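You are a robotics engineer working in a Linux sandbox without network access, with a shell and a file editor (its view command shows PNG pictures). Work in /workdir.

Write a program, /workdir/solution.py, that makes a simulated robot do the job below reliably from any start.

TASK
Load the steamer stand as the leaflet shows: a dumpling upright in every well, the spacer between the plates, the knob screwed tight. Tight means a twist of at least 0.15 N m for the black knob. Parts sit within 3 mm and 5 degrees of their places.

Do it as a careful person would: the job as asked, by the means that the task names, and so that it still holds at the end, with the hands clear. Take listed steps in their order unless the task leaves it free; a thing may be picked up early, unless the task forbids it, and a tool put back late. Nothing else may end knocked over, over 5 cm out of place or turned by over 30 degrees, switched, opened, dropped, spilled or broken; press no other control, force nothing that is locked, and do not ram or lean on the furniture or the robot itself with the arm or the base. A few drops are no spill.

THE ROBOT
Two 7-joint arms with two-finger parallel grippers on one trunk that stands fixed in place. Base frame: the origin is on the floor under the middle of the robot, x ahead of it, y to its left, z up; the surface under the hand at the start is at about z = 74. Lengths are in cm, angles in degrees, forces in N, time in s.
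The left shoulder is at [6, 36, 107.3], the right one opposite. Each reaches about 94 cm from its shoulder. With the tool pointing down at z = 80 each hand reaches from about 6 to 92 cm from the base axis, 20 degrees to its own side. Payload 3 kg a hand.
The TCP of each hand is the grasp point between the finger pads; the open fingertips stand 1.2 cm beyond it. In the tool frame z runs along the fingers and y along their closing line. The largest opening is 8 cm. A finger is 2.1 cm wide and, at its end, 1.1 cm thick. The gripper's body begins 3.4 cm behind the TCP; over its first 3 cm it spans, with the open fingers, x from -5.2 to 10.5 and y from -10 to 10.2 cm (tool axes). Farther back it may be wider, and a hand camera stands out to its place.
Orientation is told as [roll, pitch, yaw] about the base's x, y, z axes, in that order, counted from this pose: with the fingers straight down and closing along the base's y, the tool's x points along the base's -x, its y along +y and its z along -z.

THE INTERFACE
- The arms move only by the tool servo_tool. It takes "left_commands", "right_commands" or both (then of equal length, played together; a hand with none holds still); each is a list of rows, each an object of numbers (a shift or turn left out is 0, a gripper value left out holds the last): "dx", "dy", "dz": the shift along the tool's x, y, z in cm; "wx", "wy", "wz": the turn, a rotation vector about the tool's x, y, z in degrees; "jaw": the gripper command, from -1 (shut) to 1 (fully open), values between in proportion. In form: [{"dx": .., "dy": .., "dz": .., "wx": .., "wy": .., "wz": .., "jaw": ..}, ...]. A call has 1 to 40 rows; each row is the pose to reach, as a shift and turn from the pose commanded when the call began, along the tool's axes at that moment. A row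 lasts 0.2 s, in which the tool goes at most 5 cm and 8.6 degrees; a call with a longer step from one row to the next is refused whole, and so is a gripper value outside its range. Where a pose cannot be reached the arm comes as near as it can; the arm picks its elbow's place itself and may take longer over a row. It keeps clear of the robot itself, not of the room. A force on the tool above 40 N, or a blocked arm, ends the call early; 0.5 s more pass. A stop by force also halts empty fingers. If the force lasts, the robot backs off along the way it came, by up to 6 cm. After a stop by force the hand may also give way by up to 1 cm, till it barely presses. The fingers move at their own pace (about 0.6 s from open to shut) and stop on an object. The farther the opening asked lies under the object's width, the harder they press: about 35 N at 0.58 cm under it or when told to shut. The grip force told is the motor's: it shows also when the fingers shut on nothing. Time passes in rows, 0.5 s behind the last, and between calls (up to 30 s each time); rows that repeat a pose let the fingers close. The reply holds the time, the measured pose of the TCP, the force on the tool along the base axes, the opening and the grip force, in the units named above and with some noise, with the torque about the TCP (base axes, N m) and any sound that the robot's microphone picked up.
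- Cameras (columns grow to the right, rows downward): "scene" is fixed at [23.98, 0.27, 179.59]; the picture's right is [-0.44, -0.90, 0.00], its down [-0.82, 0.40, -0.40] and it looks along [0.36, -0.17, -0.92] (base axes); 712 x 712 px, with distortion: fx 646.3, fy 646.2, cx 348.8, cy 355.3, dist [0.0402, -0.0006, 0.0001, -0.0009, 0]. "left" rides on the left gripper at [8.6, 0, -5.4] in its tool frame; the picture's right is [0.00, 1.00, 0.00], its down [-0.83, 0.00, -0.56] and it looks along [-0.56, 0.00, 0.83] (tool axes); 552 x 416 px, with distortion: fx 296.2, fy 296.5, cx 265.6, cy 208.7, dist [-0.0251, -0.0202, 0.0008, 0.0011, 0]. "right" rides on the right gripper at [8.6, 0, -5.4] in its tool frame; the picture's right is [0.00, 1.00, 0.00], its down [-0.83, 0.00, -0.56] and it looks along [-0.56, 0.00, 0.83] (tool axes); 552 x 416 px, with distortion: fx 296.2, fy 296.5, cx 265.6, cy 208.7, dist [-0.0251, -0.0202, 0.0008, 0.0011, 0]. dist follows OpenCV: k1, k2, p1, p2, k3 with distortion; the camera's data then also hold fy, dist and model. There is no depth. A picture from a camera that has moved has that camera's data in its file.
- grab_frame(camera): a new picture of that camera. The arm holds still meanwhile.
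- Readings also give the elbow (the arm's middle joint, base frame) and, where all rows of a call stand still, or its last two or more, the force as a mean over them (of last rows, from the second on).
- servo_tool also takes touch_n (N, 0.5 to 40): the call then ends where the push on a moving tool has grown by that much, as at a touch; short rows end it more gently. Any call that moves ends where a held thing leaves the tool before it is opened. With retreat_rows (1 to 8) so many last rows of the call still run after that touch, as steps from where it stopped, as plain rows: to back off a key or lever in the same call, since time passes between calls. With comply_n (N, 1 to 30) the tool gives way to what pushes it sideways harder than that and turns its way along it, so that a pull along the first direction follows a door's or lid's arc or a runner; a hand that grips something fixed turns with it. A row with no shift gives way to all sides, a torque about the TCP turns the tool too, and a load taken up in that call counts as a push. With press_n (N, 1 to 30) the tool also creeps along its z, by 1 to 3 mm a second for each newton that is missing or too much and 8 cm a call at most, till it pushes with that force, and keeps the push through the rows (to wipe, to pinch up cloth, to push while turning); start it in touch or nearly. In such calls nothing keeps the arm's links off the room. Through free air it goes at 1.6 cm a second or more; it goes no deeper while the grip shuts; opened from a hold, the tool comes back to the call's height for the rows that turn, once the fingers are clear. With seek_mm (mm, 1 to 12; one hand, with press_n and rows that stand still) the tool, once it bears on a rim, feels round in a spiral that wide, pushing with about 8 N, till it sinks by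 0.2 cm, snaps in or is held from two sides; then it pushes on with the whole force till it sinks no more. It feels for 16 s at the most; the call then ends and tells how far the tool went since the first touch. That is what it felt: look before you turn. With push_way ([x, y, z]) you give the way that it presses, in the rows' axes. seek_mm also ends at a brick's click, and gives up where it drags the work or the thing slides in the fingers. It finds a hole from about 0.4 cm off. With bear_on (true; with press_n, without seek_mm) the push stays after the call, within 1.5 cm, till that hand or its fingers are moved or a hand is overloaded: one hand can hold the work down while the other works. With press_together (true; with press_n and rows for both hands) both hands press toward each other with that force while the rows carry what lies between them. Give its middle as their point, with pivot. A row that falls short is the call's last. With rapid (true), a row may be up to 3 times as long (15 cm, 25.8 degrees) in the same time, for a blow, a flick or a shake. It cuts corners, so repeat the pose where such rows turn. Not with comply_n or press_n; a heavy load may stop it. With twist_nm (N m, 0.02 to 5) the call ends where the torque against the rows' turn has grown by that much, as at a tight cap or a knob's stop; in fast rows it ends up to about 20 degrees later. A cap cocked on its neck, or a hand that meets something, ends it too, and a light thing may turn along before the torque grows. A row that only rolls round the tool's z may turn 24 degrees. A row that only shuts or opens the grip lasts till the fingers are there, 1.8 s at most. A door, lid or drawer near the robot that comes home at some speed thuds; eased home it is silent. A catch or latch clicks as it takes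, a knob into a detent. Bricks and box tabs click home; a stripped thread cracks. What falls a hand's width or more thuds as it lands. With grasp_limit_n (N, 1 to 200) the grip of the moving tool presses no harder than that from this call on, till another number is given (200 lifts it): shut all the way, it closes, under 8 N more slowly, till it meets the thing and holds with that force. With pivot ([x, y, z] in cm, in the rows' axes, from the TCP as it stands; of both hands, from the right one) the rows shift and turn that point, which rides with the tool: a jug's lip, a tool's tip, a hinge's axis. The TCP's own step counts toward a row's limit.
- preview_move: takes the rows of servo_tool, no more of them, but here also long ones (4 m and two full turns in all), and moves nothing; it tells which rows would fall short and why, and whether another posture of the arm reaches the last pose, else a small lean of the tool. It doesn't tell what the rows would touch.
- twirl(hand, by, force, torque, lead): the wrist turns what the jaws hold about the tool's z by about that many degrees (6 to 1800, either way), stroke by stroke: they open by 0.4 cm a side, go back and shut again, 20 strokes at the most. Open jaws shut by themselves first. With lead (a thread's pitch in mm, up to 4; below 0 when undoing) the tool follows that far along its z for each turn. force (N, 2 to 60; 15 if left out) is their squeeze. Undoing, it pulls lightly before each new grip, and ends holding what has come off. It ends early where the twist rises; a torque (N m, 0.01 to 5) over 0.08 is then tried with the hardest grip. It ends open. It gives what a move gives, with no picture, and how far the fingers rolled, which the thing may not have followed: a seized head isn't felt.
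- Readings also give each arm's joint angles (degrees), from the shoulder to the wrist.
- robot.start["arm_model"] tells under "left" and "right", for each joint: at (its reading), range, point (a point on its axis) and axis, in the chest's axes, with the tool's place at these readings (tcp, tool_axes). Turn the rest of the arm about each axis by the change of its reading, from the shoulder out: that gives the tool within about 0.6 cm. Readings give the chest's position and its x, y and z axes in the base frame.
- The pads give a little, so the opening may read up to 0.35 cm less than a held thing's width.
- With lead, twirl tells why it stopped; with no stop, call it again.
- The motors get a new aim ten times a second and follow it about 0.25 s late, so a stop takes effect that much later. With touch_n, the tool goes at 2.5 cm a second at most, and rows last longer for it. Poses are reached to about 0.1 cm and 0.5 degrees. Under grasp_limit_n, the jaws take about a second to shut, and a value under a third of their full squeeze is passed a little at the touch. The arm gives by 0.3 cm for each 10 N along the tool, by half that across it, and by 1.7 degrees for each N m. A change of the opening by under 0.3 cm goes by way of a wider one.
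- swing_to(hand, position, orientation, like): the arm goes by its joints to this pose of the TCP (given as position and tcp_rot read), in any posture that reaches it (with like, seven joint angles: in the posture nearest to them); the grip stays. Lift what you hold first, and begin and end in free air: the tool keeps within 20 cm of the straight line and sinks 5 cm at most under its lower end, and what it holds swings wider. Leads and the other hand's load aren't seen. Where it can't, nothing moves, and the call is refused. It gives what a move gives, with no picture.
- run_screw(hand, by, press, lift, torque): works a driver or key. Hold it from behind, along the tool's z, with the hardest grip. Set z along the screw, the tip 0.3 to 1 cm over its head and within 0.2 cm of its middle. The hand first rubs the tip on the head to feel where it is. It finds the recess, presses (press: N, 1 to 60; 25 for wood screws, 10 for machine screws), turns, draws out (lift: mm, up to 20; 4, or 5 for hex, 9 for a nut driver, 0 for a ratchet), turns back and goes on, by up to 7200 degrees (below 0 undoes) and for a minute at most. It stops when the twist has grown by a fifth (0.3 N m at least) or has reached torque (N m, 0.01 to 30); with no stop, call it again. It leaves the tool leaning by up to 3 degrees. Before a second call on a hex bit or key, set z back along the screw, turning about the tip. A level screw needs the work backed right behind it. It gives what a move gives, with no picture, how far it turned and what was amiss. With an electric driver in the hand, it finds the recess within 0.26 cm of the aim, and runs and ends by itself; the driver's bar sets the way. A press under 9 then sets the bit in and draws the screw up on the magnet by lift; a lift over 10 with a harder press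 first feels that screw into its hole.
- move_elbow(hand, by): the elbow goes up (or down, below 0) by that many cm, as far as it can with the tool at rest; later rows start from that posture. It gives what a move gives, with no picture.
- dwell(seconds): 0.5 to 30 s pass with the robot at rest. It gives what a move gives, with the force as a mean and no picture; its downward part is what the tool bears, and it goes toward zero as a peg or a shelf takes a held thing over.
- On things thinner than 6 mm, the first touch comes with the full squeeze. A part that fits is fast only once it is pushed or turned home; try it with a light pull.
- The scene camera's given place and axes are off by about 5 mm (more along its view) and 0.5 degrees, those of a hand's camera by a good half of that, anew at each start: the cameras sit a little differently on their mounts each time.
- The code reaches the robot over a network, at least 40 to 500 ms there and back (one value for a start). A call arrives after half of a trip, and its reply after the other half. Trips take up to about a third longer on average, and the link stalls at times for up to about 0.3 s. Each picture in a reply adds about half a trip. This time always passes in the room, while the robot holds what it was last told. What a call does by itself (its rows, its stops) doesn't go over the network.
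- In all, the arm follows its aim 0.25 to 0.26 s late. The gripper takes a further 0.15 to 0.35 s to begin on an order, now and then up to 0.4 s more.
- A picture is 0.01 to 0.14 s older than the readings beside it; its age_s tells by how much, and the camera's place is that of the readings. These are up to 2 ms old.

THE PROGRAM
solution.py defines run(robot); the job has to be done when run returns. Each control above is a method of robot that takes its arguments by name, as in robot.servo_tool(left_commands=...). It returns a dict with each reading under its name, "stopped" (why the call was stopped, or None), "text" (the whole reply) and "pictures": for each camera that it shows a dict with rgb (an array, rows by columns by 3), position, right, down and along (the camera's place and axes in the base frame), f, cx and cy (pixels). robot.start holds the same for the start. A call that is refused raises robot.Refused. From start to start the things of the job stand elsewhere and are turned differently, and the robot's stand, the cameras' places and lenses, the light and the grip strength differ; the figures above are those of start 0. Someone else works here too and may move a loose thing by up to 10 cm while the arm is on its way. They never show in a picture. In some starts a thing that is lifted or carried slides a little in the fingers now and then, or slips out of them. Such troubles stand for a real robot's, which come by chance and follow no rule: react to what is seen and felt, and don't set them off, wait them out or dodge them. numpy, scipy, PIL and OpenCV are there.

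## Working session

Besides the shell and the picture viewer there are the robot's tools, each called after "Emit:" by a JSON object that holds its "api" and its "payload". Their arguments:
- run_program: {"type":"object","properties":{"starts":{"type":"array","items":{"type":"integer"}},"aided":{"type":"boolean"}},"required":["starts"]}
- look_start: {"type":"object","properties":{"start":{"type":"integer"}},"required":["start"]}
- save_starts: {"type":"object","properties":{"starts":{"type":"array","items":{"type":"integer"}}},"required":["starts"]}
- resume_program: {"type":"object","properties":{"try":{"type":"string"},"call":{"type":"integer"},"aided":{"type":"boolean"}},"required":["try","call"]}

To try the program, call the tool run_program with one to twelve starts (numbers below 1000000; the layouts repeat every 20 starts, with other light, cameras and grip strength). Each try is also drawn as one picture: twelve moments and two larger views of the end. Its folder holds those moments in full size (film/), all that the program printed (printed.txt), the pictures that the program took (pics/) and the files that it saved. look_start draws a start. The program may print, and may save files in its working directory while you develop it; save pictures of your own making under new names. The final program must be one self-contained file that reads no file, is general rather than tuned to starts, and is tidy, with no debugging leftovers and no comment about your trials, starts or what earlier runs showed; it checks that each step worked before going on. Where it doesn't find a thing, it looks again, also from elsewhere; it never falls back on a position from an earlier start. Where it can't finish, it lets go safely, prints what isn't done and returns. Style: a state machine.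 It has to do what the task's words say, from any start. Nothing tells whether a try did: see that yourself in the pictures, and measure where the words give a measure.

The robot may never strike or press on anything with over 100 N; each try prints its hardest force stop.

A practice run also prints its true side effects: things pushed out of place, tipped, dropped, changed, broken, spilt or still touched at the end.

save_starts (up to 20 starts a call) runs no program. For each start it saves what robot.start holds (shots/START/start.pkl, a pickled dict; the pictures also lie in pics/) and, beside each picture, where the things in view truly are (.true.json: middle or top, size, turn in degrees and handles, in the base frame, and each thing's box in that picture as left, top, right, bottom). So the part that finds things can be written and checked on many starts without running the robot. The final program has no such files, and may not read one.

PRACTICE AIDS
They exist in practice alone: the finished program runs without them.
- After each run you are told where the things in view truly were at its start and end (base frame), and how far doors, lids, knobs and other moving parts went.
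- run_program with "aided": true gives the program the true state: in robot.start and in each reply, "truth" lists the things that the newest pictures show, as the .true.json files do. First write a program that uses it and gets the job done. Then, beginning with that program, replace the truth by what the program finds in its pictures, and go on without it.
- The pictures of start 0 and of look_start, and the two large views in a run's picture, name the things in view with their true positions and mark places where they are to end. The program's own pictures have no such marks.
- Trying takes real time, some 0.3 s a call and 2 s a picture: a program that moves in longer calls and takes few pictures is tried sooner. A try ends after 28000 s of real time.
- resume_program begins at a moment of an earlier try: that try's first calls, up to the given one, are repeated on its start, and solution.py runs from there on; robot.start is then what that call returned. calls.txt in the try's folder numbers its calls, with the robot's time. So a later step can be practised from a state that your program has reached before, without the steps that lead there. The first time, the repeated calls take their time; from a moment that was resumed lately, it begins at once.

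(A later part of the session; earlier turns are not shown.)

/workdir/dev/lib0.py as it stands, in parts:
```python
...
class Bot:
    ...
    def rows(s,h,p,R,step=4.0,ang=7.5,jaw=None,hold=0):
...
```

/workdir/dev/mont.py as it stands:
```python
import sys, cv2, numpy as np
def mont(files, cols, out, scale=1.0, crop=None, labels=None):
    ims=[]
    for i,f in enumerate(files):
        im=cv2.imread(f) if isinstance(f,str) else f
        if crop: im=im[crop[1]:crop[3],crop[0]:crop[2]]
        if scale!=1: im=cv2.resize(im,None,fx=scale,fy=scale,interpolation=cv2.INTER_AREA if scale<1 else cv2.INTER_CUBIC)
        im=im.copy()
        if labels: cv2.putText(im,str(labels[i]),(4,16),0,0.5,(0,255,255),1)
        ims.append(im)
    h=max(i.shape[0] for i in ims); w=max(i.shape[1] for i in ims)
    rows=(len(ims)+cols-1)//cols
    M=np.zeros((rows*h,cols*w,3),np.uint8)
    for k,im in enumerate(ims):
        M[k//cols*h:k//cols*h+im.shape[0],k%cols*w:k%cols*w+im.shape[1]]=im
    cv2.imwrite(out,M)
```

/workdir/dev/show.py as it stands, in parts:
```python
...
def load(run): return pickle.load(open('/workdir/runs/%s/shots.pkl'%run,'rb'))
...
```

View /workdir/dev/a.png

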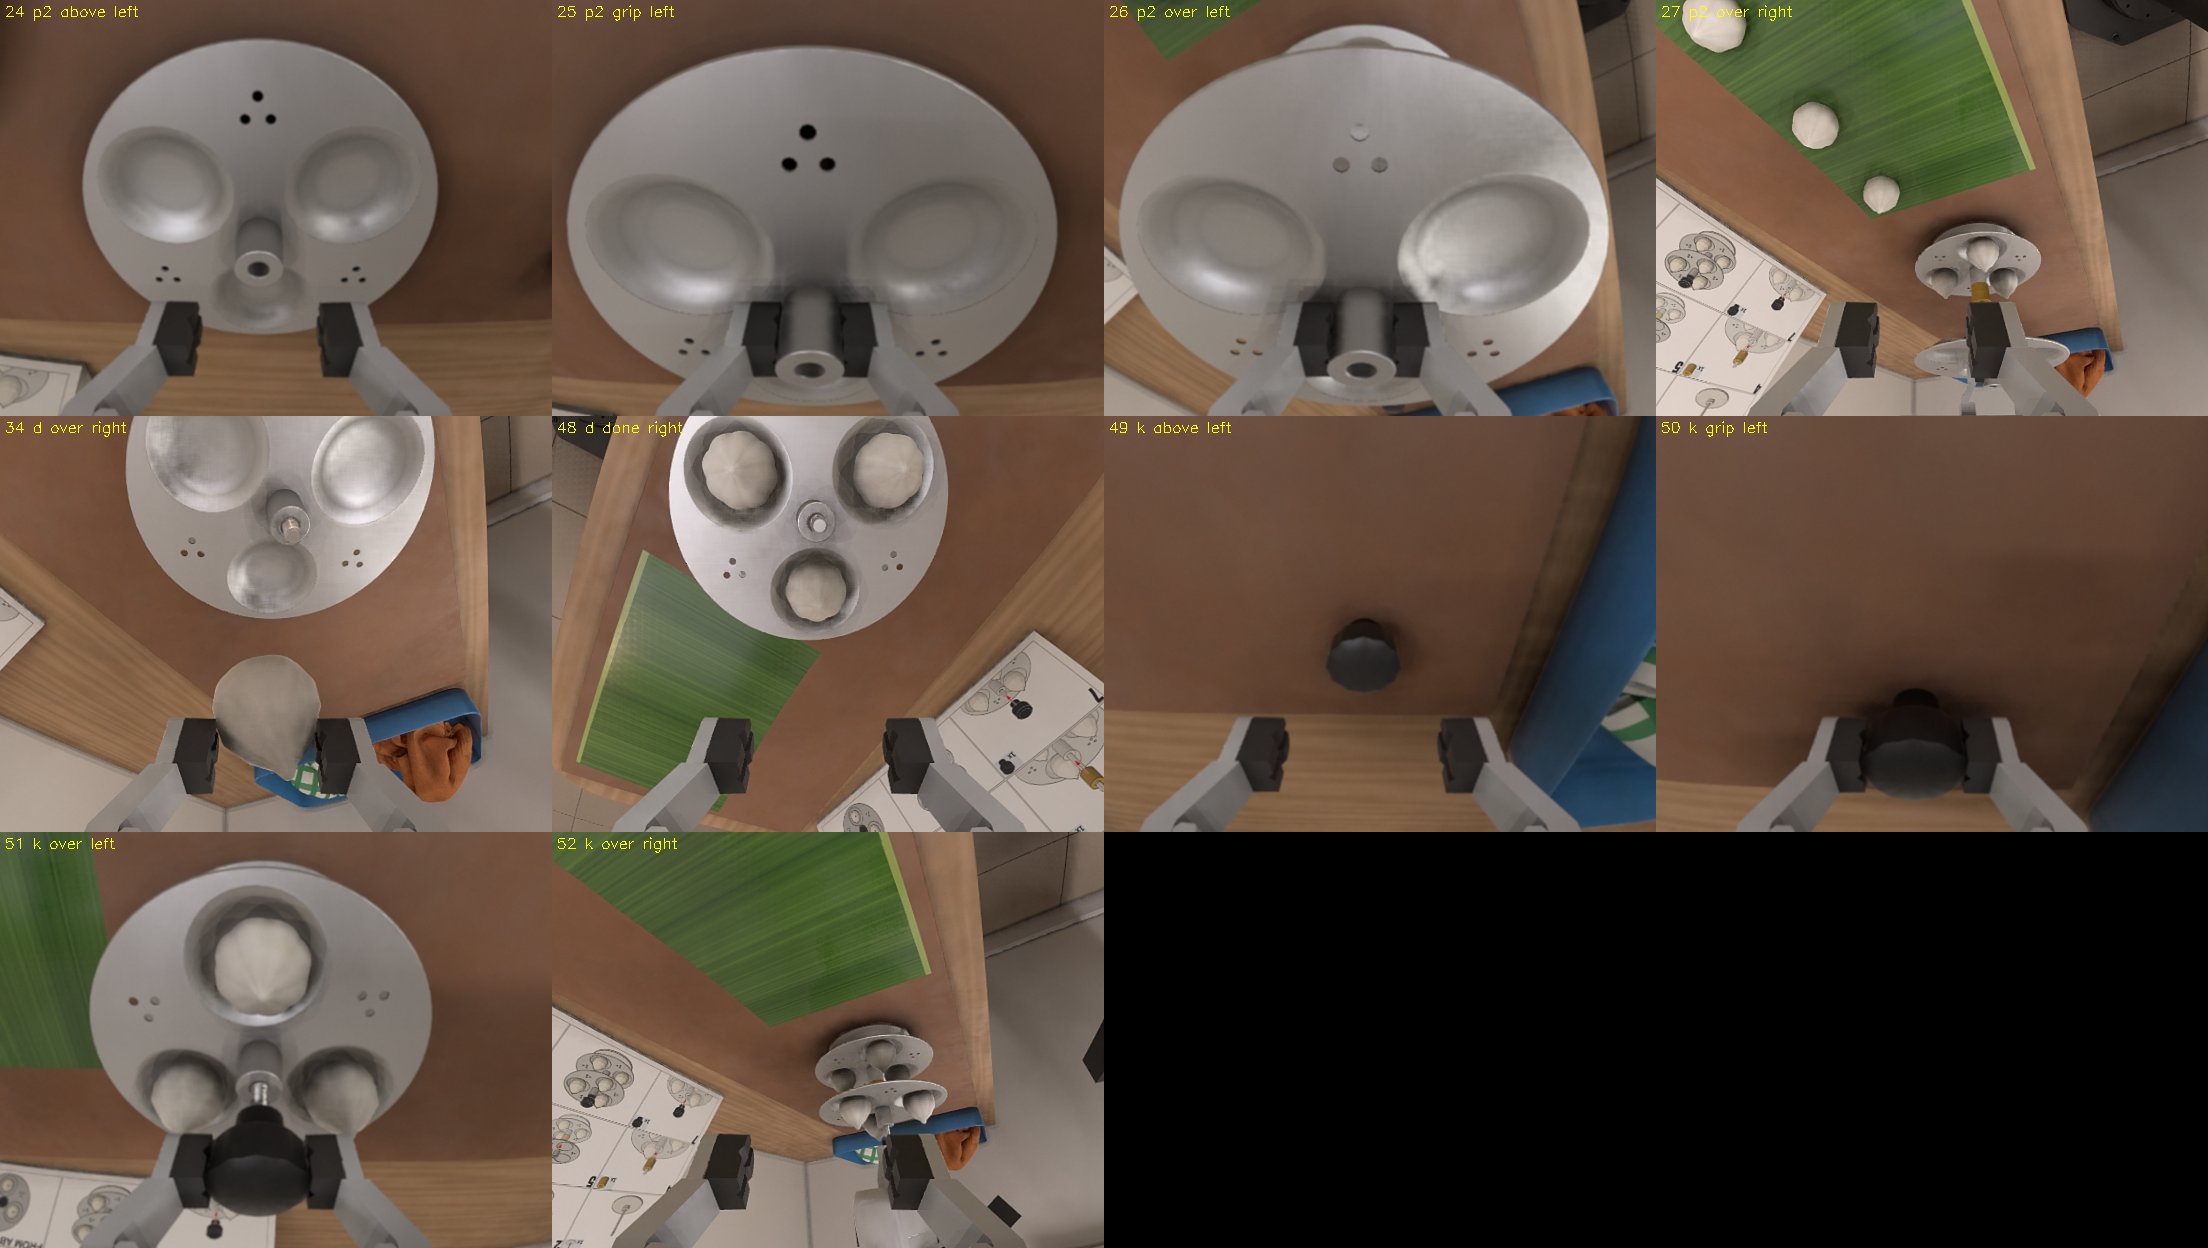

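View /workdir/dev/b.png

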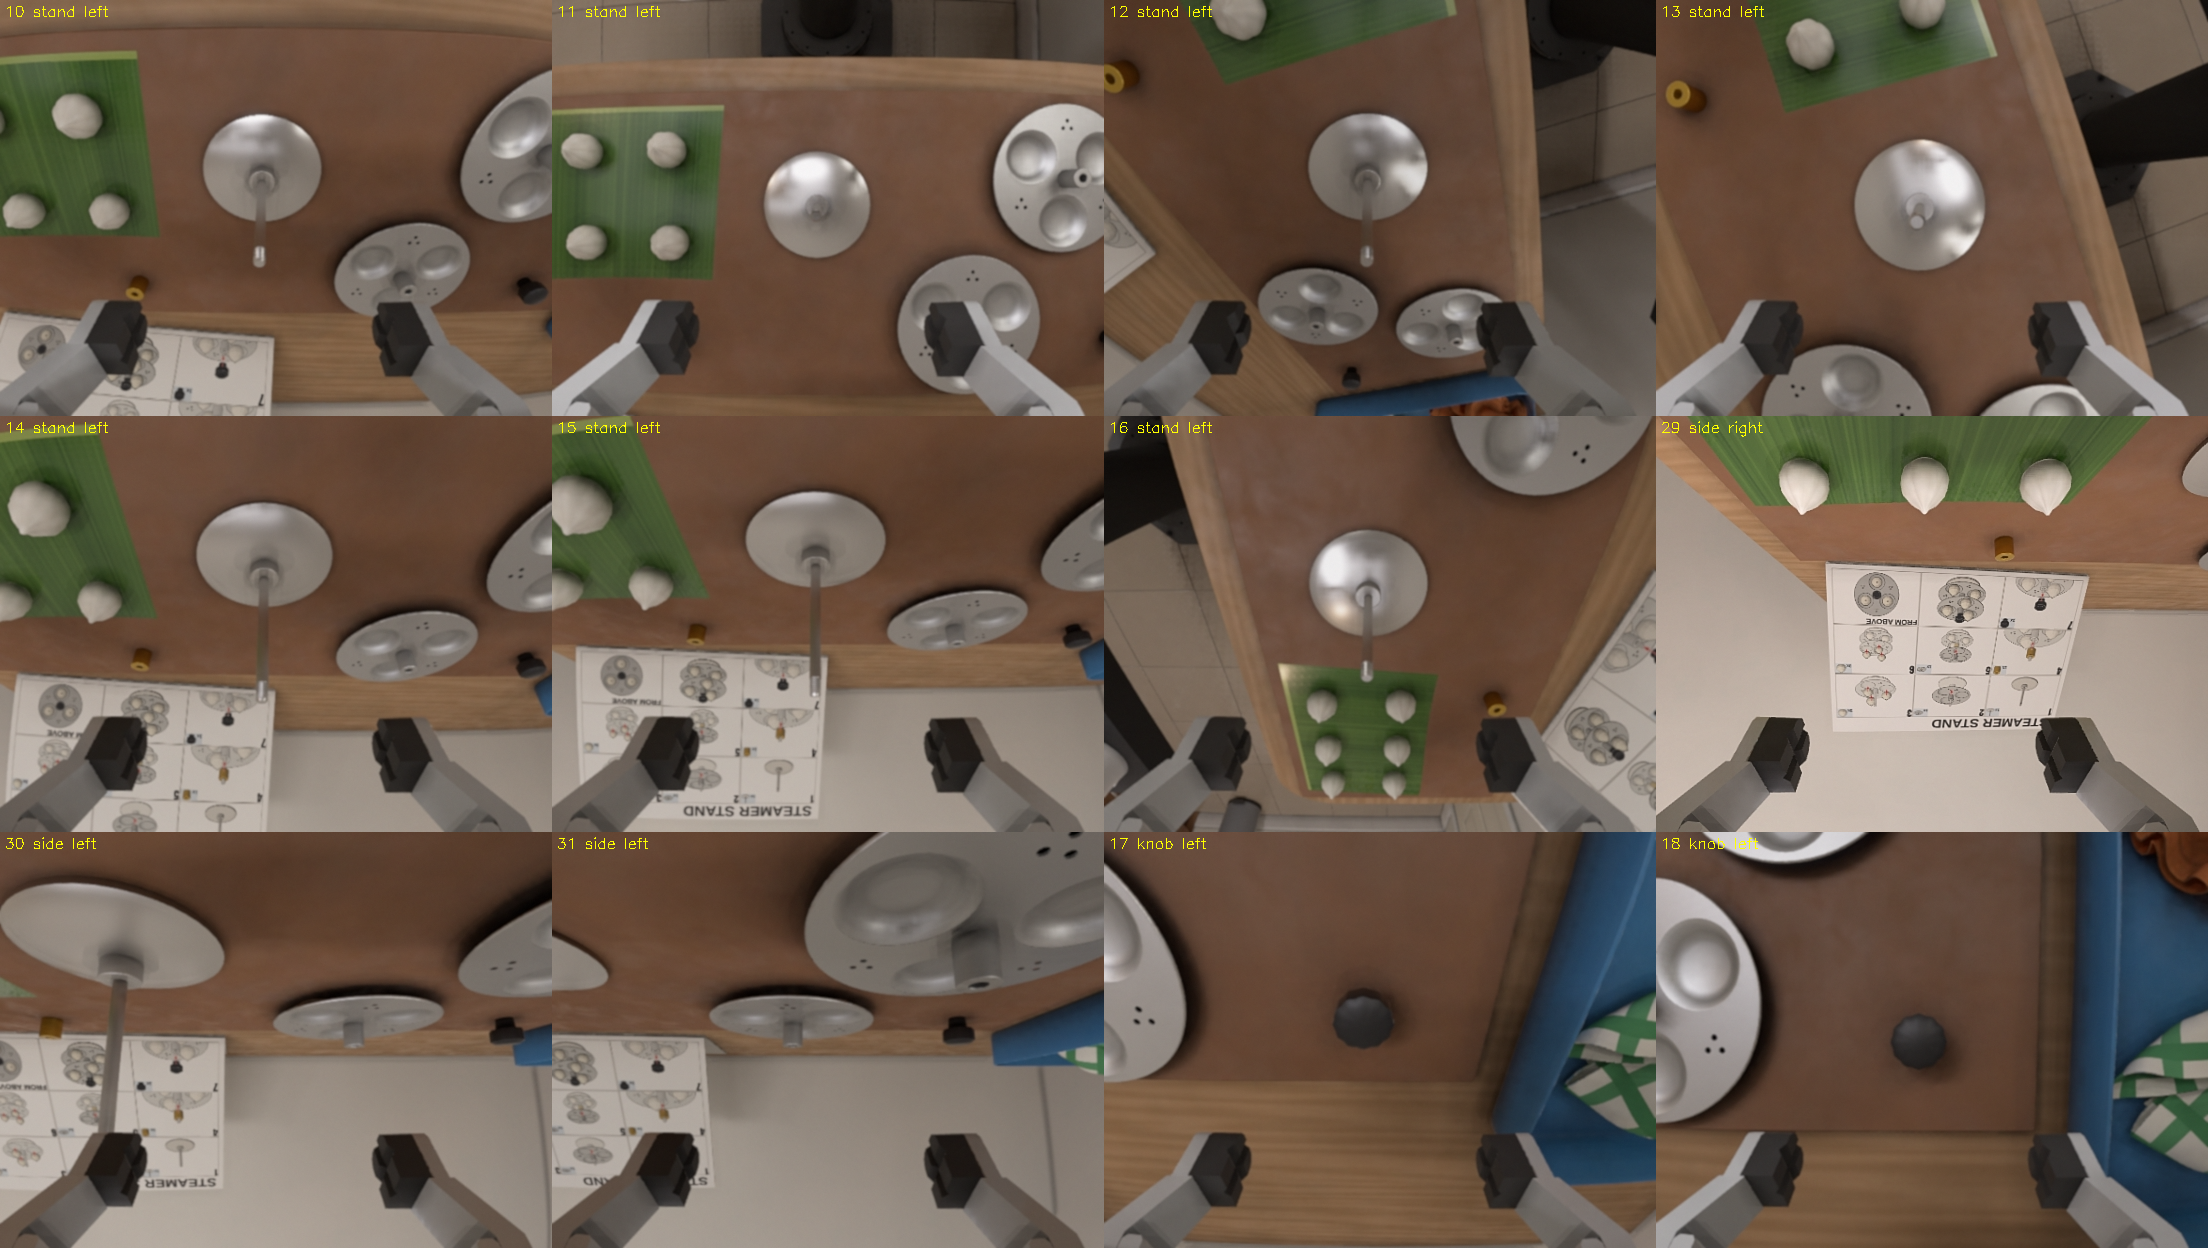

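```bash
cd /workdir; grep -n "grab_frame" runs/008_start3/calls.txt | sed -n '25,31p'; grep -n -B1 -A3 "56\.  *-3.* 91\.\|settle" runs/008_start3/printed.txt | grep " l " | cut -c1-150 | tail -32
```

```text
96:96 188.1 s grab_frame
101:101 194.5 s grab_frame
106:106 202.8 s grab_frame
107:107 203.5 s grab_frame
109:109 207.1 s grab_frame
111:111 210.7 s grab_frame
115:115 217.4 s grab_frame
9-  19.2 l go [56.09 -2.87 91.47] p [56.19, -2.8, 91.52] r [-0.1, 52.1, 69.9] F [-0.2, -0.2, -0.7] T [0.0, 0.02, 0.01] op 1.92 29.0 J [-5.5, 32.9, 36.
10:  20.4 l settle [56.01 -2.93 91.43] p [56.04, -2.86, 91.46] r [-0.1, 52.1, 69.9] F [0.7, -0.9, -1.8] T [0.01, -0.01, 0.0] op 1.92 29.0 J [-5.5, 32.
11:  21.6 l settle [56.05 -2.93 91.44] p [56.04, -2.87, 91.44] r [-0.1, 52.1, 69.9] F [-0.6, -0.5, 0.1] T [0.04, 0.0, -0.02] op 1.92 28.3 J [-5.4, 32.
12:  22.8 l settle [56.09 -2.93 91.46] p [56.04, -2.87, 91.44] r [-0.1, 52.1, 69.9] F [-1.1, -0.1, -1.4] T [0.0, -0.02, 0.0] op 1.92 29.1 J [-5.4, 32.
13:  23.9 l settle [56.13 -2.93 91.49] p [56.15, -2.94, 91.44] r [0.0, 52.1, 69.9] F [-0.7, -0.3, -1.9] T [0.0, -0.04, 0.02] op 1.92 28.7 J [-5.3, 33.
14-  26.9 l go [56.13 -2.93 89.49] p [56.11, -2.92, 89.41] r [0.0, 52.0, 69.9] F [-0.4, 1.0, -1.1] T [0.06, 0.01, 0.0] op 1.92 28.3 J [-4.7, 35.3, 36.
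15-  31.9 l go [56.13 -2.93 79.99] p [56.11, -2.87, 80.35] r [-0.1, 52.1, 69.9] F [-0.7, 1.5, 0.4] T [-0.02, 0.02, 0.02] op 1.92 28.6 J [-2.1, 46.9, 3
16-  33.5 l jaw 3.5 p [56.11, -2.87, 80.35] r [-0.1, 52.1, 69.9] F [0.4, -0.1, -1.4] T [0.02, 0.01, 0.03] op 3.54 0.0 J [-2.1, 46.9, 33.5, 107.9, 48.4
92- 190.0 l go [69.5 14.  77.9] p [69.39, 13.92, 77.84] r [0.0, 0.1, 0.0] F [-0.5, -0.3, 0.4] T [0.01, 0.0, 0.01] op 4.07 0.1 J [2.7, 47.1, 18.2, 96.2
93: 191.3 l settle [69.59 14.06 77.95] p [69.49, 14.05, 78.01] r [0.0, 0.1, 0.0] F [1.1, 0.2, 0.9] T [0.01, 0.02, 0.01] op 4.07 0.0 J [2.6, 47.1, 18.2
94: 192.4 l settle [69.6  14.02 77.86] p [69.5, 14.02, 77.82] r [0.0, 0.1, 0.0] F [-0.2, -0.1, 0.4] T [0.03, -0.02, -0.02] op 4.07 0.0 J [2.7, 47.3, 1
95- 194.0 l jaw 0.0 p [69.5, 14.01, 77.81] r [0.0, 0.1, 0.0] F [-0.1, 0.3, 0.4] T [0.02, -0.01, 0.0] op 1.94 28.8 J [2.7, 47.3, 18.1, 96.0, -20.8, 40.
96- 197.2 l go [69.6  14.02 91.86] p [69.56, 13.98, 91.8] r [0.0, 0.1, 0.0] F [-0.3, 0.0, -0.8] T [0.02, 0.0, -0.03] op 1.94 28.7 J [0.2, 33.1, 21.9, 
97: 200.0 l go [56.   -3.   91.31] p [55.83, -3.01, 91.25] r [0.2, 0.1, 59.6] F [0.3, 0.7, -1.0] T [0.01, 0.01, 0.0] op 1.94 29.0 J [23.5, 26.2, 15.6,
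98: 201.1 l settle [56.14 -2.99 91.2 ] p [56.04, -2.95, 91.13] r [0.2, 0.1, 60.1] F [0.0, 0.1, -0.7] T [-0.02, -0.01, 0.02] op 1.94 29.0 J [23.6, 26.5
99: 202.4 l settle [56.1  -3.03 91.18] p [56.03, -2.97, 91.14] r [0.2, 0.1, 60.1] F [0.3, 0.6, -0.9] T [0.0, -0.02, 0.0] op 1.94 28.8 J [23.6, 26.4, 1
100- 206.6 l go [56.1  -3.03 89.18] p [56.06, -3.02, 89.16] r [0.2, 0.1, 60.1] F [-0.4, 0.4, -0.5] T [-0.01, 0.02, -0.01] op 1.94 28.9 J [22.4, 28.6, 
101- 210.2 l go [56.1  -3.03 85.18] p [56.03, -3.08, 85.82] r [0.2, 0.1, 60.1] F [-0.2, 0.3, 0.4] T [0.0, 0.0, -0.01] op 1.94 28.9 J [23.4, 32.1, 15.5
102- 212.2 l jaw 3.5 p [56.03, -3.08, 85.82] r [0.2, 0.1, 60.1] F [0.1, 0.2, 0.2] T [0.0, -0.07, 0.02] op 3.57 0.0 J [23.3, 32.1, 15.5, 107.9, -12.1, 
192- 346.3 l go [72.  32.  77.3] p [71.79, 32.07, 77.36] r [0.0, 0.0, 0.2] F [0.1, 0.5, -0.5] T [-0.01, 0.0, 0.0] op 5.27 0.0 J [-0.5, 44.1, 4.2, 100.
193: 347.4 l settle [72.17 31.94 77.25] p [72.03, 31.93, 77.29] r [0.0, 0.0, 0.2] F [0.2, -0.2, 0.6] T [-0.01, 0.01, 0.02] op 5.27 0.1 J [-0.4, 44.5, 
194: 348.7 l settle [72.14 32.   77.26] p [72.0, 32.03, 77.31] r [0.0, 0.0, 0.2] F [0.0, 0.1, 0.2] T [0.05, 0.02, -0.01] op 5.27 0.1 J [-0.5, 44.4, 4.
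195- 350.5 l jaw 0.0 p [71.95, 32.09, 77.3] r [0.0, 0.0, 0.2] F [-0.1, 0.4, 0.4] T [0.0, 0.02, 0.02] op 3.1 29.0 J [-0.5, 44.4, 4.2, 99.5, -4.9, 36.3,
196- 353.8 l go [72.14 32.   91.26] p [72.0, 32.03, 91.22] r [0.0, 0.0, 0.2] F [0.7, 0.1, 0.3] T [-0.02, 0.0, 0.01] op 3.1 29.4 J [-1.2, 29.8, 5.2, 10
197- 357.7 l go [55.75 -2.91 90.7 ] p [55.69, -2.89, 90.62] r [0.0, 0.0, 0.2] F [0.1, 0.1, -0.2] T [-0.03, -0.05, -0.04] op 3.1 29.3 J [26.1, 26.1, 12
198: 358.9 l settle [55.8  -2.93 90.68] p [55.77, -2.91, 90.62] r [0.0, 0.1, 0.2] F [-0.6, -0.4, 0.1] T [0.01, -0.02, 0.02] op 3.1 28.9 J [26.1, 26.3,
199- 363.1 l go [55.8  -2.93 88.68] p [55.79, -2.9, 89.64] r [0.0, 0.1, 0.2] F [-1.5, 1.2, 0.2] T [-0.02, 0.03, -0.01] op 3.1 29.4 J [26.3, 27.2, 12.6
```

```bash
cd /workdir; cat > dev/lib2.py <<'EOF'
import numpy as np, cv2, pickle, time
from scipy.spatial.transform import Rotation as Rot
R0=np.diag([-1.,1,-1]); up=np.array([0,0,1.]); flat=np.array([1,1,0.])
def rpy(r,p,y): return Rot.from_euler('xyz',[r,p,y],degrees=True).as_matrix()@R0
def att(yaw,tilt=0): return rpy(0,tilt,yaw)
def az(a): return np.array([np.cos(np.radians(a)),np.sin(np.radians(a)),0])
KEYS=['dx','dy','dz','wx','wy','wz']
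class Arm:
    def __init__(s,bot,h):
        s.b=bot; s.h=h
        r=bot.last[h+'_tcp_rot']; s.tilt=r[1]; s.yaw=r[2]
    @property
    def p(s): return np.array(s.b.last[s.h+'_position'])
    @property
    def R(s): return rpy(*s.b.last[s.h+'_tcp_rot'])
    def get(s,k): return s.b.last[s.h+'_'+k]
    def log(s,tag):
        l=s.b.last; extra=[x for x in l['text'].split('\n') if not x.startswith(('t:','left_','right_','chest','left joints','right joints','stops so'))]
        print('%6.1f'%l['t'],s.h[0],tag,'p',s.get('position'),'r',s.get('tcp_rot'),'F',s.get('contact_force'),'T',s.get('torque'),'op',s.get('opening'),s.get('finger_force'),extra)
    def play(s,path,jaw=None,**kw):
        p0,R0=s.p,s.R; rows=[]
        for q,Q in path:
            r=dict(zip(KEYS,map(float,np.r_[R0.T@(q-p0),Rot.from_matrix(R0.T@Q).as_rotvec(degrees=True)])))
            if jaw is not None: r['jaw']=jaw/4-1
            rows.append(r)
        return s.b.upd(s.b.r.servo_tool(**{s.h+'_commands':rows},**kw))
    def go(s,p=None,yaw=None,tilt=None,step=4.,hold=0,tag='go',**kw):
        p0=s.p; p=p0 if p is None else np.array(p,float); yaw=s.yaw if yaw is None else yaw; tilt=s.tilt if tilt is None else tilt
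        n=int(max(1,np.ceil(np.linalg.norm(p-p0)/step),np.ceil(np.hypot(yaw-s.yaw,tilt-s.tilt)/7)))
        path=[(p0+(p-p0)*i/n,att(s.yaw+(yaw-s.yaw)*i/n,s.tilt+(tilt-s.tilt)*i/n)) for i in list(range(1,n+1))+[n]*hold]
        per=40 if abs(yaw-s.yaw)<100 else 22
        s.yaw,s.tilt=yaw,tilt
        for k in range(0,len(path),per):
            rep=s.play(path[k:k+per],**kw)
            if rep['stopped']: break
        s.log(tag+' %s'%np.round(p,2)); return rep
    def shift(s,d,step=2.,**kw):
        d=np.array(d,float); n=int(np.ceil(np.linalg.norm(d)/step))
        rep=s.play([(s.p+d*i/n,s.R) for i in range(1,n+1)],**kw); s.log('shift %s'%np.round(d,2)); return rep
    def settle(s,p,tol=0.05,n=4):
        p=np.array(p,float)
        for i in range(n):
            e=p-s.p
            if np.linalg.norm(e[:2])<tol: break
            s.shift(e*0.8)
    def jaw(s,w,**kw):
        s.b.upd(s.b.r.servo_tool(**{s.h+'_commands':[{'jaw':w/4-1}]*1},**kw)); s.log('jaw %.1f'%w)
class Bot:
    def __init__(s,robot):
        s.r=robot; s.last=dict(robot.start); s.shots=[]
        if 'left_position' not in s.last: s.last.update(robot.dwell(seconds=0.5))
        s.L=Arm(s,'left'); s.Rr=Arm(s,'right')
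    def upd(s,rep):
        s.last.update(rep); return rep
    def shot(s,c,name=''):
        rep=s.r.grab_frame(camera=c); s.last['truth']=rep.get('truth')
        s.shots.append((name,c,dict(rep,state={k:v for k,v in s.last.items() if k not in('pictures','arm_model')})))
        return rep['pictures'][c]
    def save(s): pickle.dump(s.shots,open('shots.pkl','wb'))
    def things(s,name): return [t for t in s.last['truth'] or [] if name in t['name'] and 'leaflet' not in t['name']]
    def pos(s,name): return np.array(s.things(name)[0]['centre'])*flat
    def tell(s,name):
        for t in s.things(name): print('      TRUE',t['name'],t['centre'],'yaw',t['yaw'],'tilt',t['tilt'],t['foot_top_z'])
    def look(s,target,dist,R):
        return np.array(target)-dist*(R@[-0.5625,0,0.8268])-R@[8.62,0,-5.41]
def run(robot):
    b=Bot(robot)
    try: job(b,b.L,b.Rr)
    finally: b.save()
EOF
cat > dev/t_cap.py <<'EOF'
def job(b,L,R):
    L.yaw=60; L.tilt=0
    def probe(z,g,ds):
        for d,a in ds:
            b.shot('right'); S=b.pos('stand'); print('OFFSET',d,a,'stand',S)
            q=S+g+d*az(a)+up*z
            L.go(q); L.settle(q,0.03,5)
            L.shift(-up*1.5,0.15,touch_n=3); b.tell('stand'); print('   depth',round(z-L.p[2],2),'lateral',(L.p-q)[:2].round(2))
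            L.shift(up*(z-L.p[2]),0.7)
    probe(91.1,np.zeros(3),[(0.1,0),(0.15,120),(0.2,240),(0.25,60),(0.32,180),(0.4,300)])
    b.shot('right'); S=b.pos('stand'); L.go(S+up*91.1); L.settle(S+up*91.1,0.03)
    L.shift(-up*2,0.2,touch_n=4); L.shift(-up*4,0.4,touch_n=5); L.jaw(3.5); L.shift(up*10)
    K=np.array([72,32,0.])
    L.go(K+up*95,0,0,jaw=5.2); L.go(K+up*77.3,step=2); L.settle(K+up*77.3,0.03)
    L.jaw(0); g=(L.p-K)*flat; L.shift(up*14)
    probe(90.6,g,[(0.1,0),(0.15,120),(0.2,240),(0.25,60),(0.32,180),(0.4,300)])
    L.go(K+up*92); L.go(K+up*78,step=2); L.shift(-up*1.2,0.2,touch_n=3); L.jaw(5); L.shift(up*14)
    b.shot('right'); S=b.pos('stand')
    L.go(S+up*92,jaw=3); L.go(S+up*88.2); L.jaw(0); L.shift(up*0.5); L.shift([-3,8,0],0.7); L.shift(-up*1,0.2,touch_n=3); L.jaw(3); L.shift(up*10)
    b.shot('right'); b.tell('steamer'); b.tell('dumpling')
EOF
cat dev/lib2.py dev/t_cap.py > solution.py
```

```text
(no output)
```

Emit:
{"api": "resume_program", "payload": {"try": "runs/008_start3", "call": 107, "aided": true}}

```text
start 3: the program ran to its end; ended at 363 s after 111 calls; force stops 0; side effects: none; picture: runs/012_start3/film.png
truly, at the start (base frame, cm): steamer stand middle [56.0, -3.0, 81.4], turned -90.0 degrees; steamer plate middle [69.5, 14.0, 76.8], turned -90.0 degrees; rice dumpling middle [50.0, -19.0, 76.9], turned -90.0 degrees; rice dumpling middle [50.0, -28.5, 76.9], turned -53.0 degrees; rice dumpling middle [50.0, -38.0, 76.9], turned -16.0 degrees; steamer plate middle [53.0, 24.0, 76.8], turned -90.0 degrees; rice dumpling middle [60.0, -19.0, 76.9], turned -90.0 degrees; rice dumpling middle [60.0, -28.5, 76.9], turned -53.0 degrees; rice dumpling middle [60.0, -38.0, 76.9], turned -16.0 degrees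; brass spacer middle [72.0, -19.0, 76.1], turned -90.0 degrees; black knob middle [72.0, 32.0, 76.4], turned -90.0 degrees; brown board middle [61.0, -3.0, 74.5], turned -90.0 degrees
truly, at the end (base frame, cm): steamer stand middle [52.8, 5.2, 81.4], turned -90.0 degrees; steamer plate middle [52.8, 5.2, 84.8], turned -30.0 degrees; rice dumpling middle [57.4, 5.4, 79.5], turned -122.0 degrees; rice dumpling middle [50.5, 9.3, 79.5], turned 37.0 degrees; rice dumpling middle [50.4, 1.1, 79.5], turned -166.0 degrees; steamer plate middle [52.8, 5.3, 79.0], turned -89.0 degrees; rice dumpling middle [60.0, -19.0, 76.9], turned -90.0 degrees; rice dumpling middle [60.0, -28.5, 76.9], turned -53.0 degrees; rice dumpling middle [60.0, -38.0, 76.9], turned -16.0 degrees; brass spacer middle [52.8, 5.3, 81.9], turned -90.0 degrees; black knob middle [72.0, 32.0, 76.4], turned -90.0 degrees; brown board middle [61.0, -3.0, 74.5], turned -90.0 degrees; steamer stand leaflet middle [92.3, -23.2, 87.3], turned -97.0 degrees
] op 3.08 28.8 []
 339.3 l go [72. 32. 78.] p [71.99, 31.96, 78.04] r [0.1, 0.3, 0.2] F [0.0, 1.0, -0.1] T [0.0, 0.02, 0.01] op 3.08 29.0 []
 341.5 l shift [-0.  -0.  -1.2] p [71.93, 31.97, 77.26] r [0.1, 0.4, 0.2] F [0.0, 0.3, -0.2] T [0.02, -0.05, 0.01] op 3.08 28.7 ["stopped in row 6 (left hand): the force on the tool changed by as much as was asked; the commanded pose now lies on the row's line, as far along as the tool got"]
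 343.0 l jaw 5.0 p [71.93, 31.97, 77.26] r [0.1, 0.4, 0.2] F [0.9, -0.3, -1.2] T [-0.01, 0.02, -0.01] op 4.99 0.0 []
 345.4 l shift [ 0.  0. 14.] p [71.8, 32.02, 91.23] r [0.1, 0.2, 0.2] F [-0.8, 0.5, -0.7] T [0.0, 0.01, 0.0] op 4.99 0.0 []
 349.0 l go [55.8 -2.8 92. ] p [55.83, -2.89, 92.03] r [0.4, -0.1, -0.2] F [0.4, 0.3, 0.0] T [-0.02, 0.03, 0.01] op 3.0 0.1 []
 350.3 l go [55.8 -2.8 88.2] p [55.76, -2.87, 88.34] r [-0.5, 0.0, 0.2] F [-1.5, -1.1, 0.2] T [0.05, -0.06, 0.01] op 3.0 0.1 []
 351.9 l jaw 0.0 p [55.84, -2.82, 88.18] r [-0.5, 0.0, 0.2] F [1.1, -0.1, 0.1] T [0.02, -0.02, 0.03] op 0.72 29.0 []
 352.9 l shift [0.  0.  0.5] p [55.79, -2.74, 88.36] r [-0.4, 0.1, 0.2] F [0.0, 0.3, -8.2] T [-0.01, 0.01, -0.02] op 0.72 29.2 []
 356.6 l shift [-3.  8.  0.] p [52.79, 5.26, 88.68] r [-0.5, 0.1, 0.3] F [-0.6, 0.1, -8.0] T [0.02, 0.02, 0.02] op 0.72 29.2 []
 358.6 l shift [-0. -0. -1.] p [52.78, 5.26, 88.17] r [-0.4, 0.0, 0.2] F [-0.8, -0.4, -5.9] T [0.03, 0.0, -0.05] op 0.72 29.4 ["stopped in row 5 (left hand): the force on the tool changed by as much as was asked; the commanded pose now lies on the row's line, as far along as the tool got"]
 360.1 l jaw 3.0 p [52.79, 5.26, 88.19] r [-0.5, 0.0, 0.2] F [0.2, 0.2, 0.7] T [0.04, -0.01, 0.02] op 3.0 0.1 []
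 362.0 l shift [ 0.  0. 10.] p [52.72, 5.28, 98.17] r [-0.5, 0.0, 0.2] F [0.7, 0.2, 0.9] T [-0.02, -0.02, -0.01] op 3.0 0.0 []
      TRUE steamer stand [52.8, 5.2, 81.4] yaw -90.0 tilt 0 [75.0, 87.8]
      TRUE steamer plate [52.8, 5.2, 84.8] yaw -30.0 tilt 0 [83.0, 86.6]
      TRUE steamer plate [52.8, 5.3, 79.0] yaw -89.0 tilt 0 [77.2, 80.8]
      TRUE rice dumpling [57.4, 5.4, 79.5] yaw -122.0 tilt 0 [77.5, 81.4]
      TRUE rice dumpling [50.5, 9.3, 79.5] yaw 37.0 tilt 0 [77.5, 81.4]
      TRUE rice dumpling [50.4, 1.1, 79.5] yaw -166.0 tilt 0 [77.5, 81.4]
      TRUE rice dumpling [60.0, -19.0, 76.9] yaw -90.0 tilt 0 [75.0, 78.9]
      TRUE rice dumpling [60.0, -28.5, 76.9] yaw -53.0 tilt 0 [75.0, 78.9]
      TRUE rice dumpling [60.0, -38.0, 76.9] yaw -16.0 tilt 0 [75.0, 78.9]
```

```bash
cd /workdir; grep -A1 -B2 "depth\|OFFSET" runs/012_start3/printed.txt | grep "OFFSET\|depth\|TRUE\|-1.5\]" | cut -c1-220; tail -22 runs/012_start3/printed.txt | cut -c1-200
```

```text
OFFSET 0.1 0 stand [56. -3.  0.]
 203.7 l shift [-0.  -0.  -1.5] p [56.09, -2.99, 89.62] r [-0.2, 0.2, 60.2] F [0.7, 0.4, -1.1] T [0.03, 0.02, 0.02] op 1.94 29.4 []
      TRUE steamer stand [56.0, -3.0, 81.4] yaw -90.0 tilt 0 [75.0, 87.8]
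   depth 1.48 lateral [-0.01  0.01]
OFFSET 0.15 120 stand [56. -3.  0.]
 214.8 l shift [-0.  -0.  -1.5] p [55.97, -2.88, 89.67] r [0.0, 0.1, 59.8] F [1.3, -2.9, 0.2] T [-0.08, -0.04, -0.02] op 1.94 28.9 []
      TRUE steamer stand [56.0, -3.0, 81.4] yaw -90.0 tilt 0 [75.0, 87.8]
   depth 1.43 lateral [ 0.05 -0.01]
OFFSET 0.2 240 stand [56. -3.  0.]
 227.4 l shift [-0.  -0.  -1.5] p [55.95, -3.05, 89.77] r [0.1, 0.0, 59.8] F [1.6, 1.2, -1.5] T [0.0, -0.06, 0.01] op 1.94 28.8 ["stopped in row 10 (left hand): the force on the tool changed by as much as was asked; the 
      TRUE steamer stand [56.0, -3.0, 81.4] yaw -90.0 tilt 0 [75.0, 87.8]
   depth 1.33 lateral [0.05 0.12]
OFFSET 0.25 60 stand [55.9 -3.   0. ]
 234.1 l shift [-0.  -0.  -1.5] p [56.02, -2.83, 90.33] r [-0.3, 0.4, 60.3] F [-0.4, -2.2, -0.9] T [-0.09, 0.01, 0.04] op 1.94 28.9 ["stopped in row 7 (left hand): the force on the tool changed by as much as was asked; t
      TRUE steamer stand [55.9, -3.0, 81.4] yaw -90.0 tilt 0 [75.0, 87.8]
   depth 0.77 lateral [-0.   -0.05]
OFFSET 0.32 180 stand [55.9 -3.   0. ]
 239.6 l shift [-0.  -0.  -1.5] p [55.53, -3.08, 90.54] r [-0.1, -0.4, 59.8] F [-0.6, -0.3, 0.3] T [0.0, 0.04, -0.02] op 1.94 28.8 ["stopped in row 7 (left hand): the force on the tool changed by as much as was asked; th
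      TRUE steamer stand [55.9, -3.0, 81.4] yaw -90.0 tilt 0 [75.0, 87.8]
   depth 0.56 lateral [-0.05 -0.08]
OFFSET 0.4 300 stand [55.9 -3.   0. ]
 246.3 l shift [-0.  -0.  -1.5] p [56.1, -3.41, 90.58] r [0.1, 0.0, 59.8] F [0.1, -0.1, -0.7] T [0.02, -0.01, 0.02] op 1.94 29.3 ["stopped in row 6 (left hand): the force on the tool changed by as much as was asked; the 
      TRUE steamer stand [55.9, -3.0, 81.4] yaw -90.0 tilt 0 [75.0, 87.8]
   depth 0.52 lateral [ 0.   -0.06]
OFFSET 0.1 0 stand [55.9 -3.   0. ]
 286.9 l shift [-0.  -0.  -1.5] p [55.86, -3.04, 89.6] r [0.0, -0.1, 0.0] F [1.0, -0.8, -0.9] T [0.07, 0.01, -0.02] op 3.08 28.6 ["stopped in row 8 (left hand): the force on the tool changed by as much as was asked; the 
      TRUE steamer stand [55.9, -3.0, 81.4] yaw -90.0 tilt 0 [75.0, 87.8]
   depth 1.0 lateral [-0.12 -0.03]
OFFSET 0.15 120 stand [55.9 -2.9  0. ]
 294.1 l shift [-0.  -0.  -1.5] p [55.75, -2.83, 89.59] r [0.0, 0.3, 0.0] F [-0.3, 0.7, -2.5] T [0.03, -0.06, 0.03] op 3.08 29.1 ["stopped in row 8 (left hand): the force on the tool changed by as much as was asked; the 
      TRUE steamer stand [55.8, -2.8, 81.4] yaw -90.0 tilt 0 [75.0, 87.8]
   depth 1.01 lateral [-0.05 -0.05]
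OFFSET 0.2 240 stand [55.8 -2.8  0. ]
 305.5 l shift [-0.  -0.  -1.5] p [55.72, -2.97, 89.97] r [0.0, 0.3, 0.0] F [0.0, 0.7, 0.4] T [0.02, -0.01, -0.02] op 3.08 28.8 ["stopped in row 7 (left hand): the force on the tool changed by as much as was asked; the c
      TRUE steamer stand [55.8, -2.8, 81.4] yaw -90.0 tilt 0 [75.0, 87.8]
   depth 0.63 lateral [0.04 0.01]
OFFSET 0.25 60 stand [55.8 -2.8  0. ]
 316.3 l shift [-0.  -0.  -1.5] p [55.95, -2.61, 90.07] r [-0.1, -0.4, -0.1] F [0.8, -0.3, -0.2] T [0.0, -0.03, -0.01] op 3.08 29.5 ["stopped in row 5 (left hand): the force on the tool changed by as much as was asked; t
      TRUE steamer stand [55.8, -2.8, 81.4] yaw -90.0 tilt 0 [75.0, 87.8]
   depth 0.53 lateral [ 0.05 -0.02]
OFFSET 0.32 180 stand [55.8 -2.8  0. ]
 327.3 l shift [-0.  -0.  -1.5] p [55.4, -2.76, 90.1] r [0.3, -0.1, -0.1] F [0.5, -0.1, 0.8] T [-0.03, -0.01, -0.02] op 3.08 29.6 ["stopped in row 5 (left hand): the force on the tool changed by as much as was asked; the
      TRUE steamer stand [55.8, -2.8, 81.4] yaw -90.0 tilt 0 [75.0, 87.8]
   depth 0.5 lateral [-0.06  0.05]
OFFSET 0.4 300 stand [55.8 -2.8  0. ]
 332.8 l shift [-0.  -0.  -1.5] p [56.01, -3.19, 90.09] r [0.0, 0.3, -0.1] F [0.1, 0.5, 0.0] T [-0.03, 0.03, 0.03] op 3.08 28.8 ["stopped in row 6 (left hand): the force on the tool changed by as much as was asked; the c
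      TRUE steamer stand [55.8, -2.8, 81.4] yaw -90.0 tilt 0 [75.0, 87.8]
   depth 0.51 lateral [ 0.03 -0.03]
 337.0 l go [72. 32. 92.] p [71.9, 32.13, 91.92] r [-0.2, -0.3, 0.2] F [0.0, -0.6, 0.3] T [0.01, -0.01, 0.0] op 3.08 28.8 []
 339.3 l go [72. 32. 78.] p [71.99, 31.96, 78.04] r [0.1, 0.3, 0.2] F [0.0, 1.0, -0.1] T [0.0, 0.02, 0.01] op 3.08 29.0 []
 341.5 l shift [-0.  -0.  -1.2] p [71.93, 31.97, 77.26] r [0.1, 0.4, 0.2] F [0.0, 0.3, -0.2] T [0.02, -0.05, 0.01] op 3.08 28.7 ["stopped in row 6 (left hand): the force on the tool changed by as much
 343.0 l jaw 5.0 p [71.93, 31.97, 77.26] r [0.1, 0.4, 0.2] F [0.9, -0.3, -1.2] T [-0.01, 0.02, -0.01] op 4.99 0.0 []
 345.4 l shift [ 0.  0. 14.] p [71.8, 32.02, 91.23] r [0.1, 0.2, 0.2] F [-0.8, 0.5, -0.7] T [0.0, 0.01, 0.0] op 4.99 0.0 []
 349.0 l go [55.8 -2.8 92. ] p [55.83, -2.89, 92.03] r [0.4, -0.1, -0.2] F [0.4, 0.3, 0.0] T [-0.02, 0.03, 0.01] op 3.0 0.1 []
 350.3 l go [55.8 -2.8 88.2] p [55.76, -2.87, 88.34] r [-0.5, 0.0, 0.2] F [-1.5, -1.1, 0.2] T [0.05, -0.06, 0.01] op 3.0 0.1 []
 351.9 l jaw 0.0 p [55.84, -2.82, 88.18] r [-0.5, 0.0, 0.2] F [1.1, -0.1, 0.1] T [0.02, -0.02, 0.03] op 0.72 29.0 []
 352.9 l shift [0.  0.  0.5] p [55.79, -2.74, 88.36] r [-0.4, 0.1, 0.2] F [0.0, 0.3, -8.2] T [-0.01, 0.01, -0.02] op 0.72 29.2 []
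 356.6 l shift [-3.  8.  0.] p [52.79, 5.26, 88.68] r [-0.5, 0.1, 0.3] F [-0.6, 0.1, -8.0] T [0.02, 0.02, 0.02] op 0.72 29.2 []
 358.6 l shift [-0. -0. -1.] p [52.78, 5.26, 88.17] r [-0.4, 0.0, 0.2] F [-0.8, -0.4, -5.9] T [0.03, 0.0, -0.05] op 0.72 29.4 ["stopped in row 5 (left hand): the force on the tool changed by as much a
 360.1 l jaw 3.0 p [52.79, 5.26, 88.19] r [-0.5, 0.0, 0.2] F [0.2, 0.2, 0.7] T [0.04, -0.01, 0.02] op 3.0 0.1 []
 362.0 l shift [ 0.  0. 10.] p [52.72, 5.28, 98.17] r [-0.5, 0.0, 0.2] F [0.7, 0.2, 0.9] T [-0.02, -0.02, -0.01] op 3.0 0.0 []
      TRUE steamer stand [52.8, 5.2, 81.4] yaw -90.0 tilt 0 [75.0, 87.8]
      TRUE steamer plate [52.8, 5.2, 84.8] yaw -30.0 tilt 0 [83.0, 86.6]
      TRUE steamer plate [52.8, 5.3, 79.0] yaw -89.0 tilt 0 [77.2, 80.8]
      TRUE rice dumpling [57.4, 5.4, 79.5] yaw -122.0 tilt 0 [77.5, 81.4]
      TRUE rice dumpling [50.5, 9.3, 79.5] yaw 37.0 tilt 0 [77.5, 81.4]
      TRUE rice dumpling [50.4, 1.1, 79.5] yaw -166.0 tilt 0 [77.5, 81.4]
      TRUE rice dumpling [60.0, -19.0, 76.9] yaw -90.0 tilt 0 [75.0, 78.9]
      TRUE rice dumpling [60.0, -28.5, 76.9] yaw -53.0 tilt 0 [75.0, 78.9]
      TRUE rice dumpling [60.0, -38.0, 76.9] yaw -16.0 tilt 0 [75.0, 78.9]
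```

```bash
cd /workdir/dev; python -c "
from mont import *
import pickle
ims=[];l=[]
for i in range(20):
    s=pickle.load(open('../shots/%d/start.pkl'%i,'rb'))
    for c in ('right','left'): ims.append(s['pictures'][c]['rgb'][:,:,::-1]); l.append('%d %s'%(i,c))
mont(ims,6,'a.png',0.62,labels=l)"
```

```text
(no output)
```

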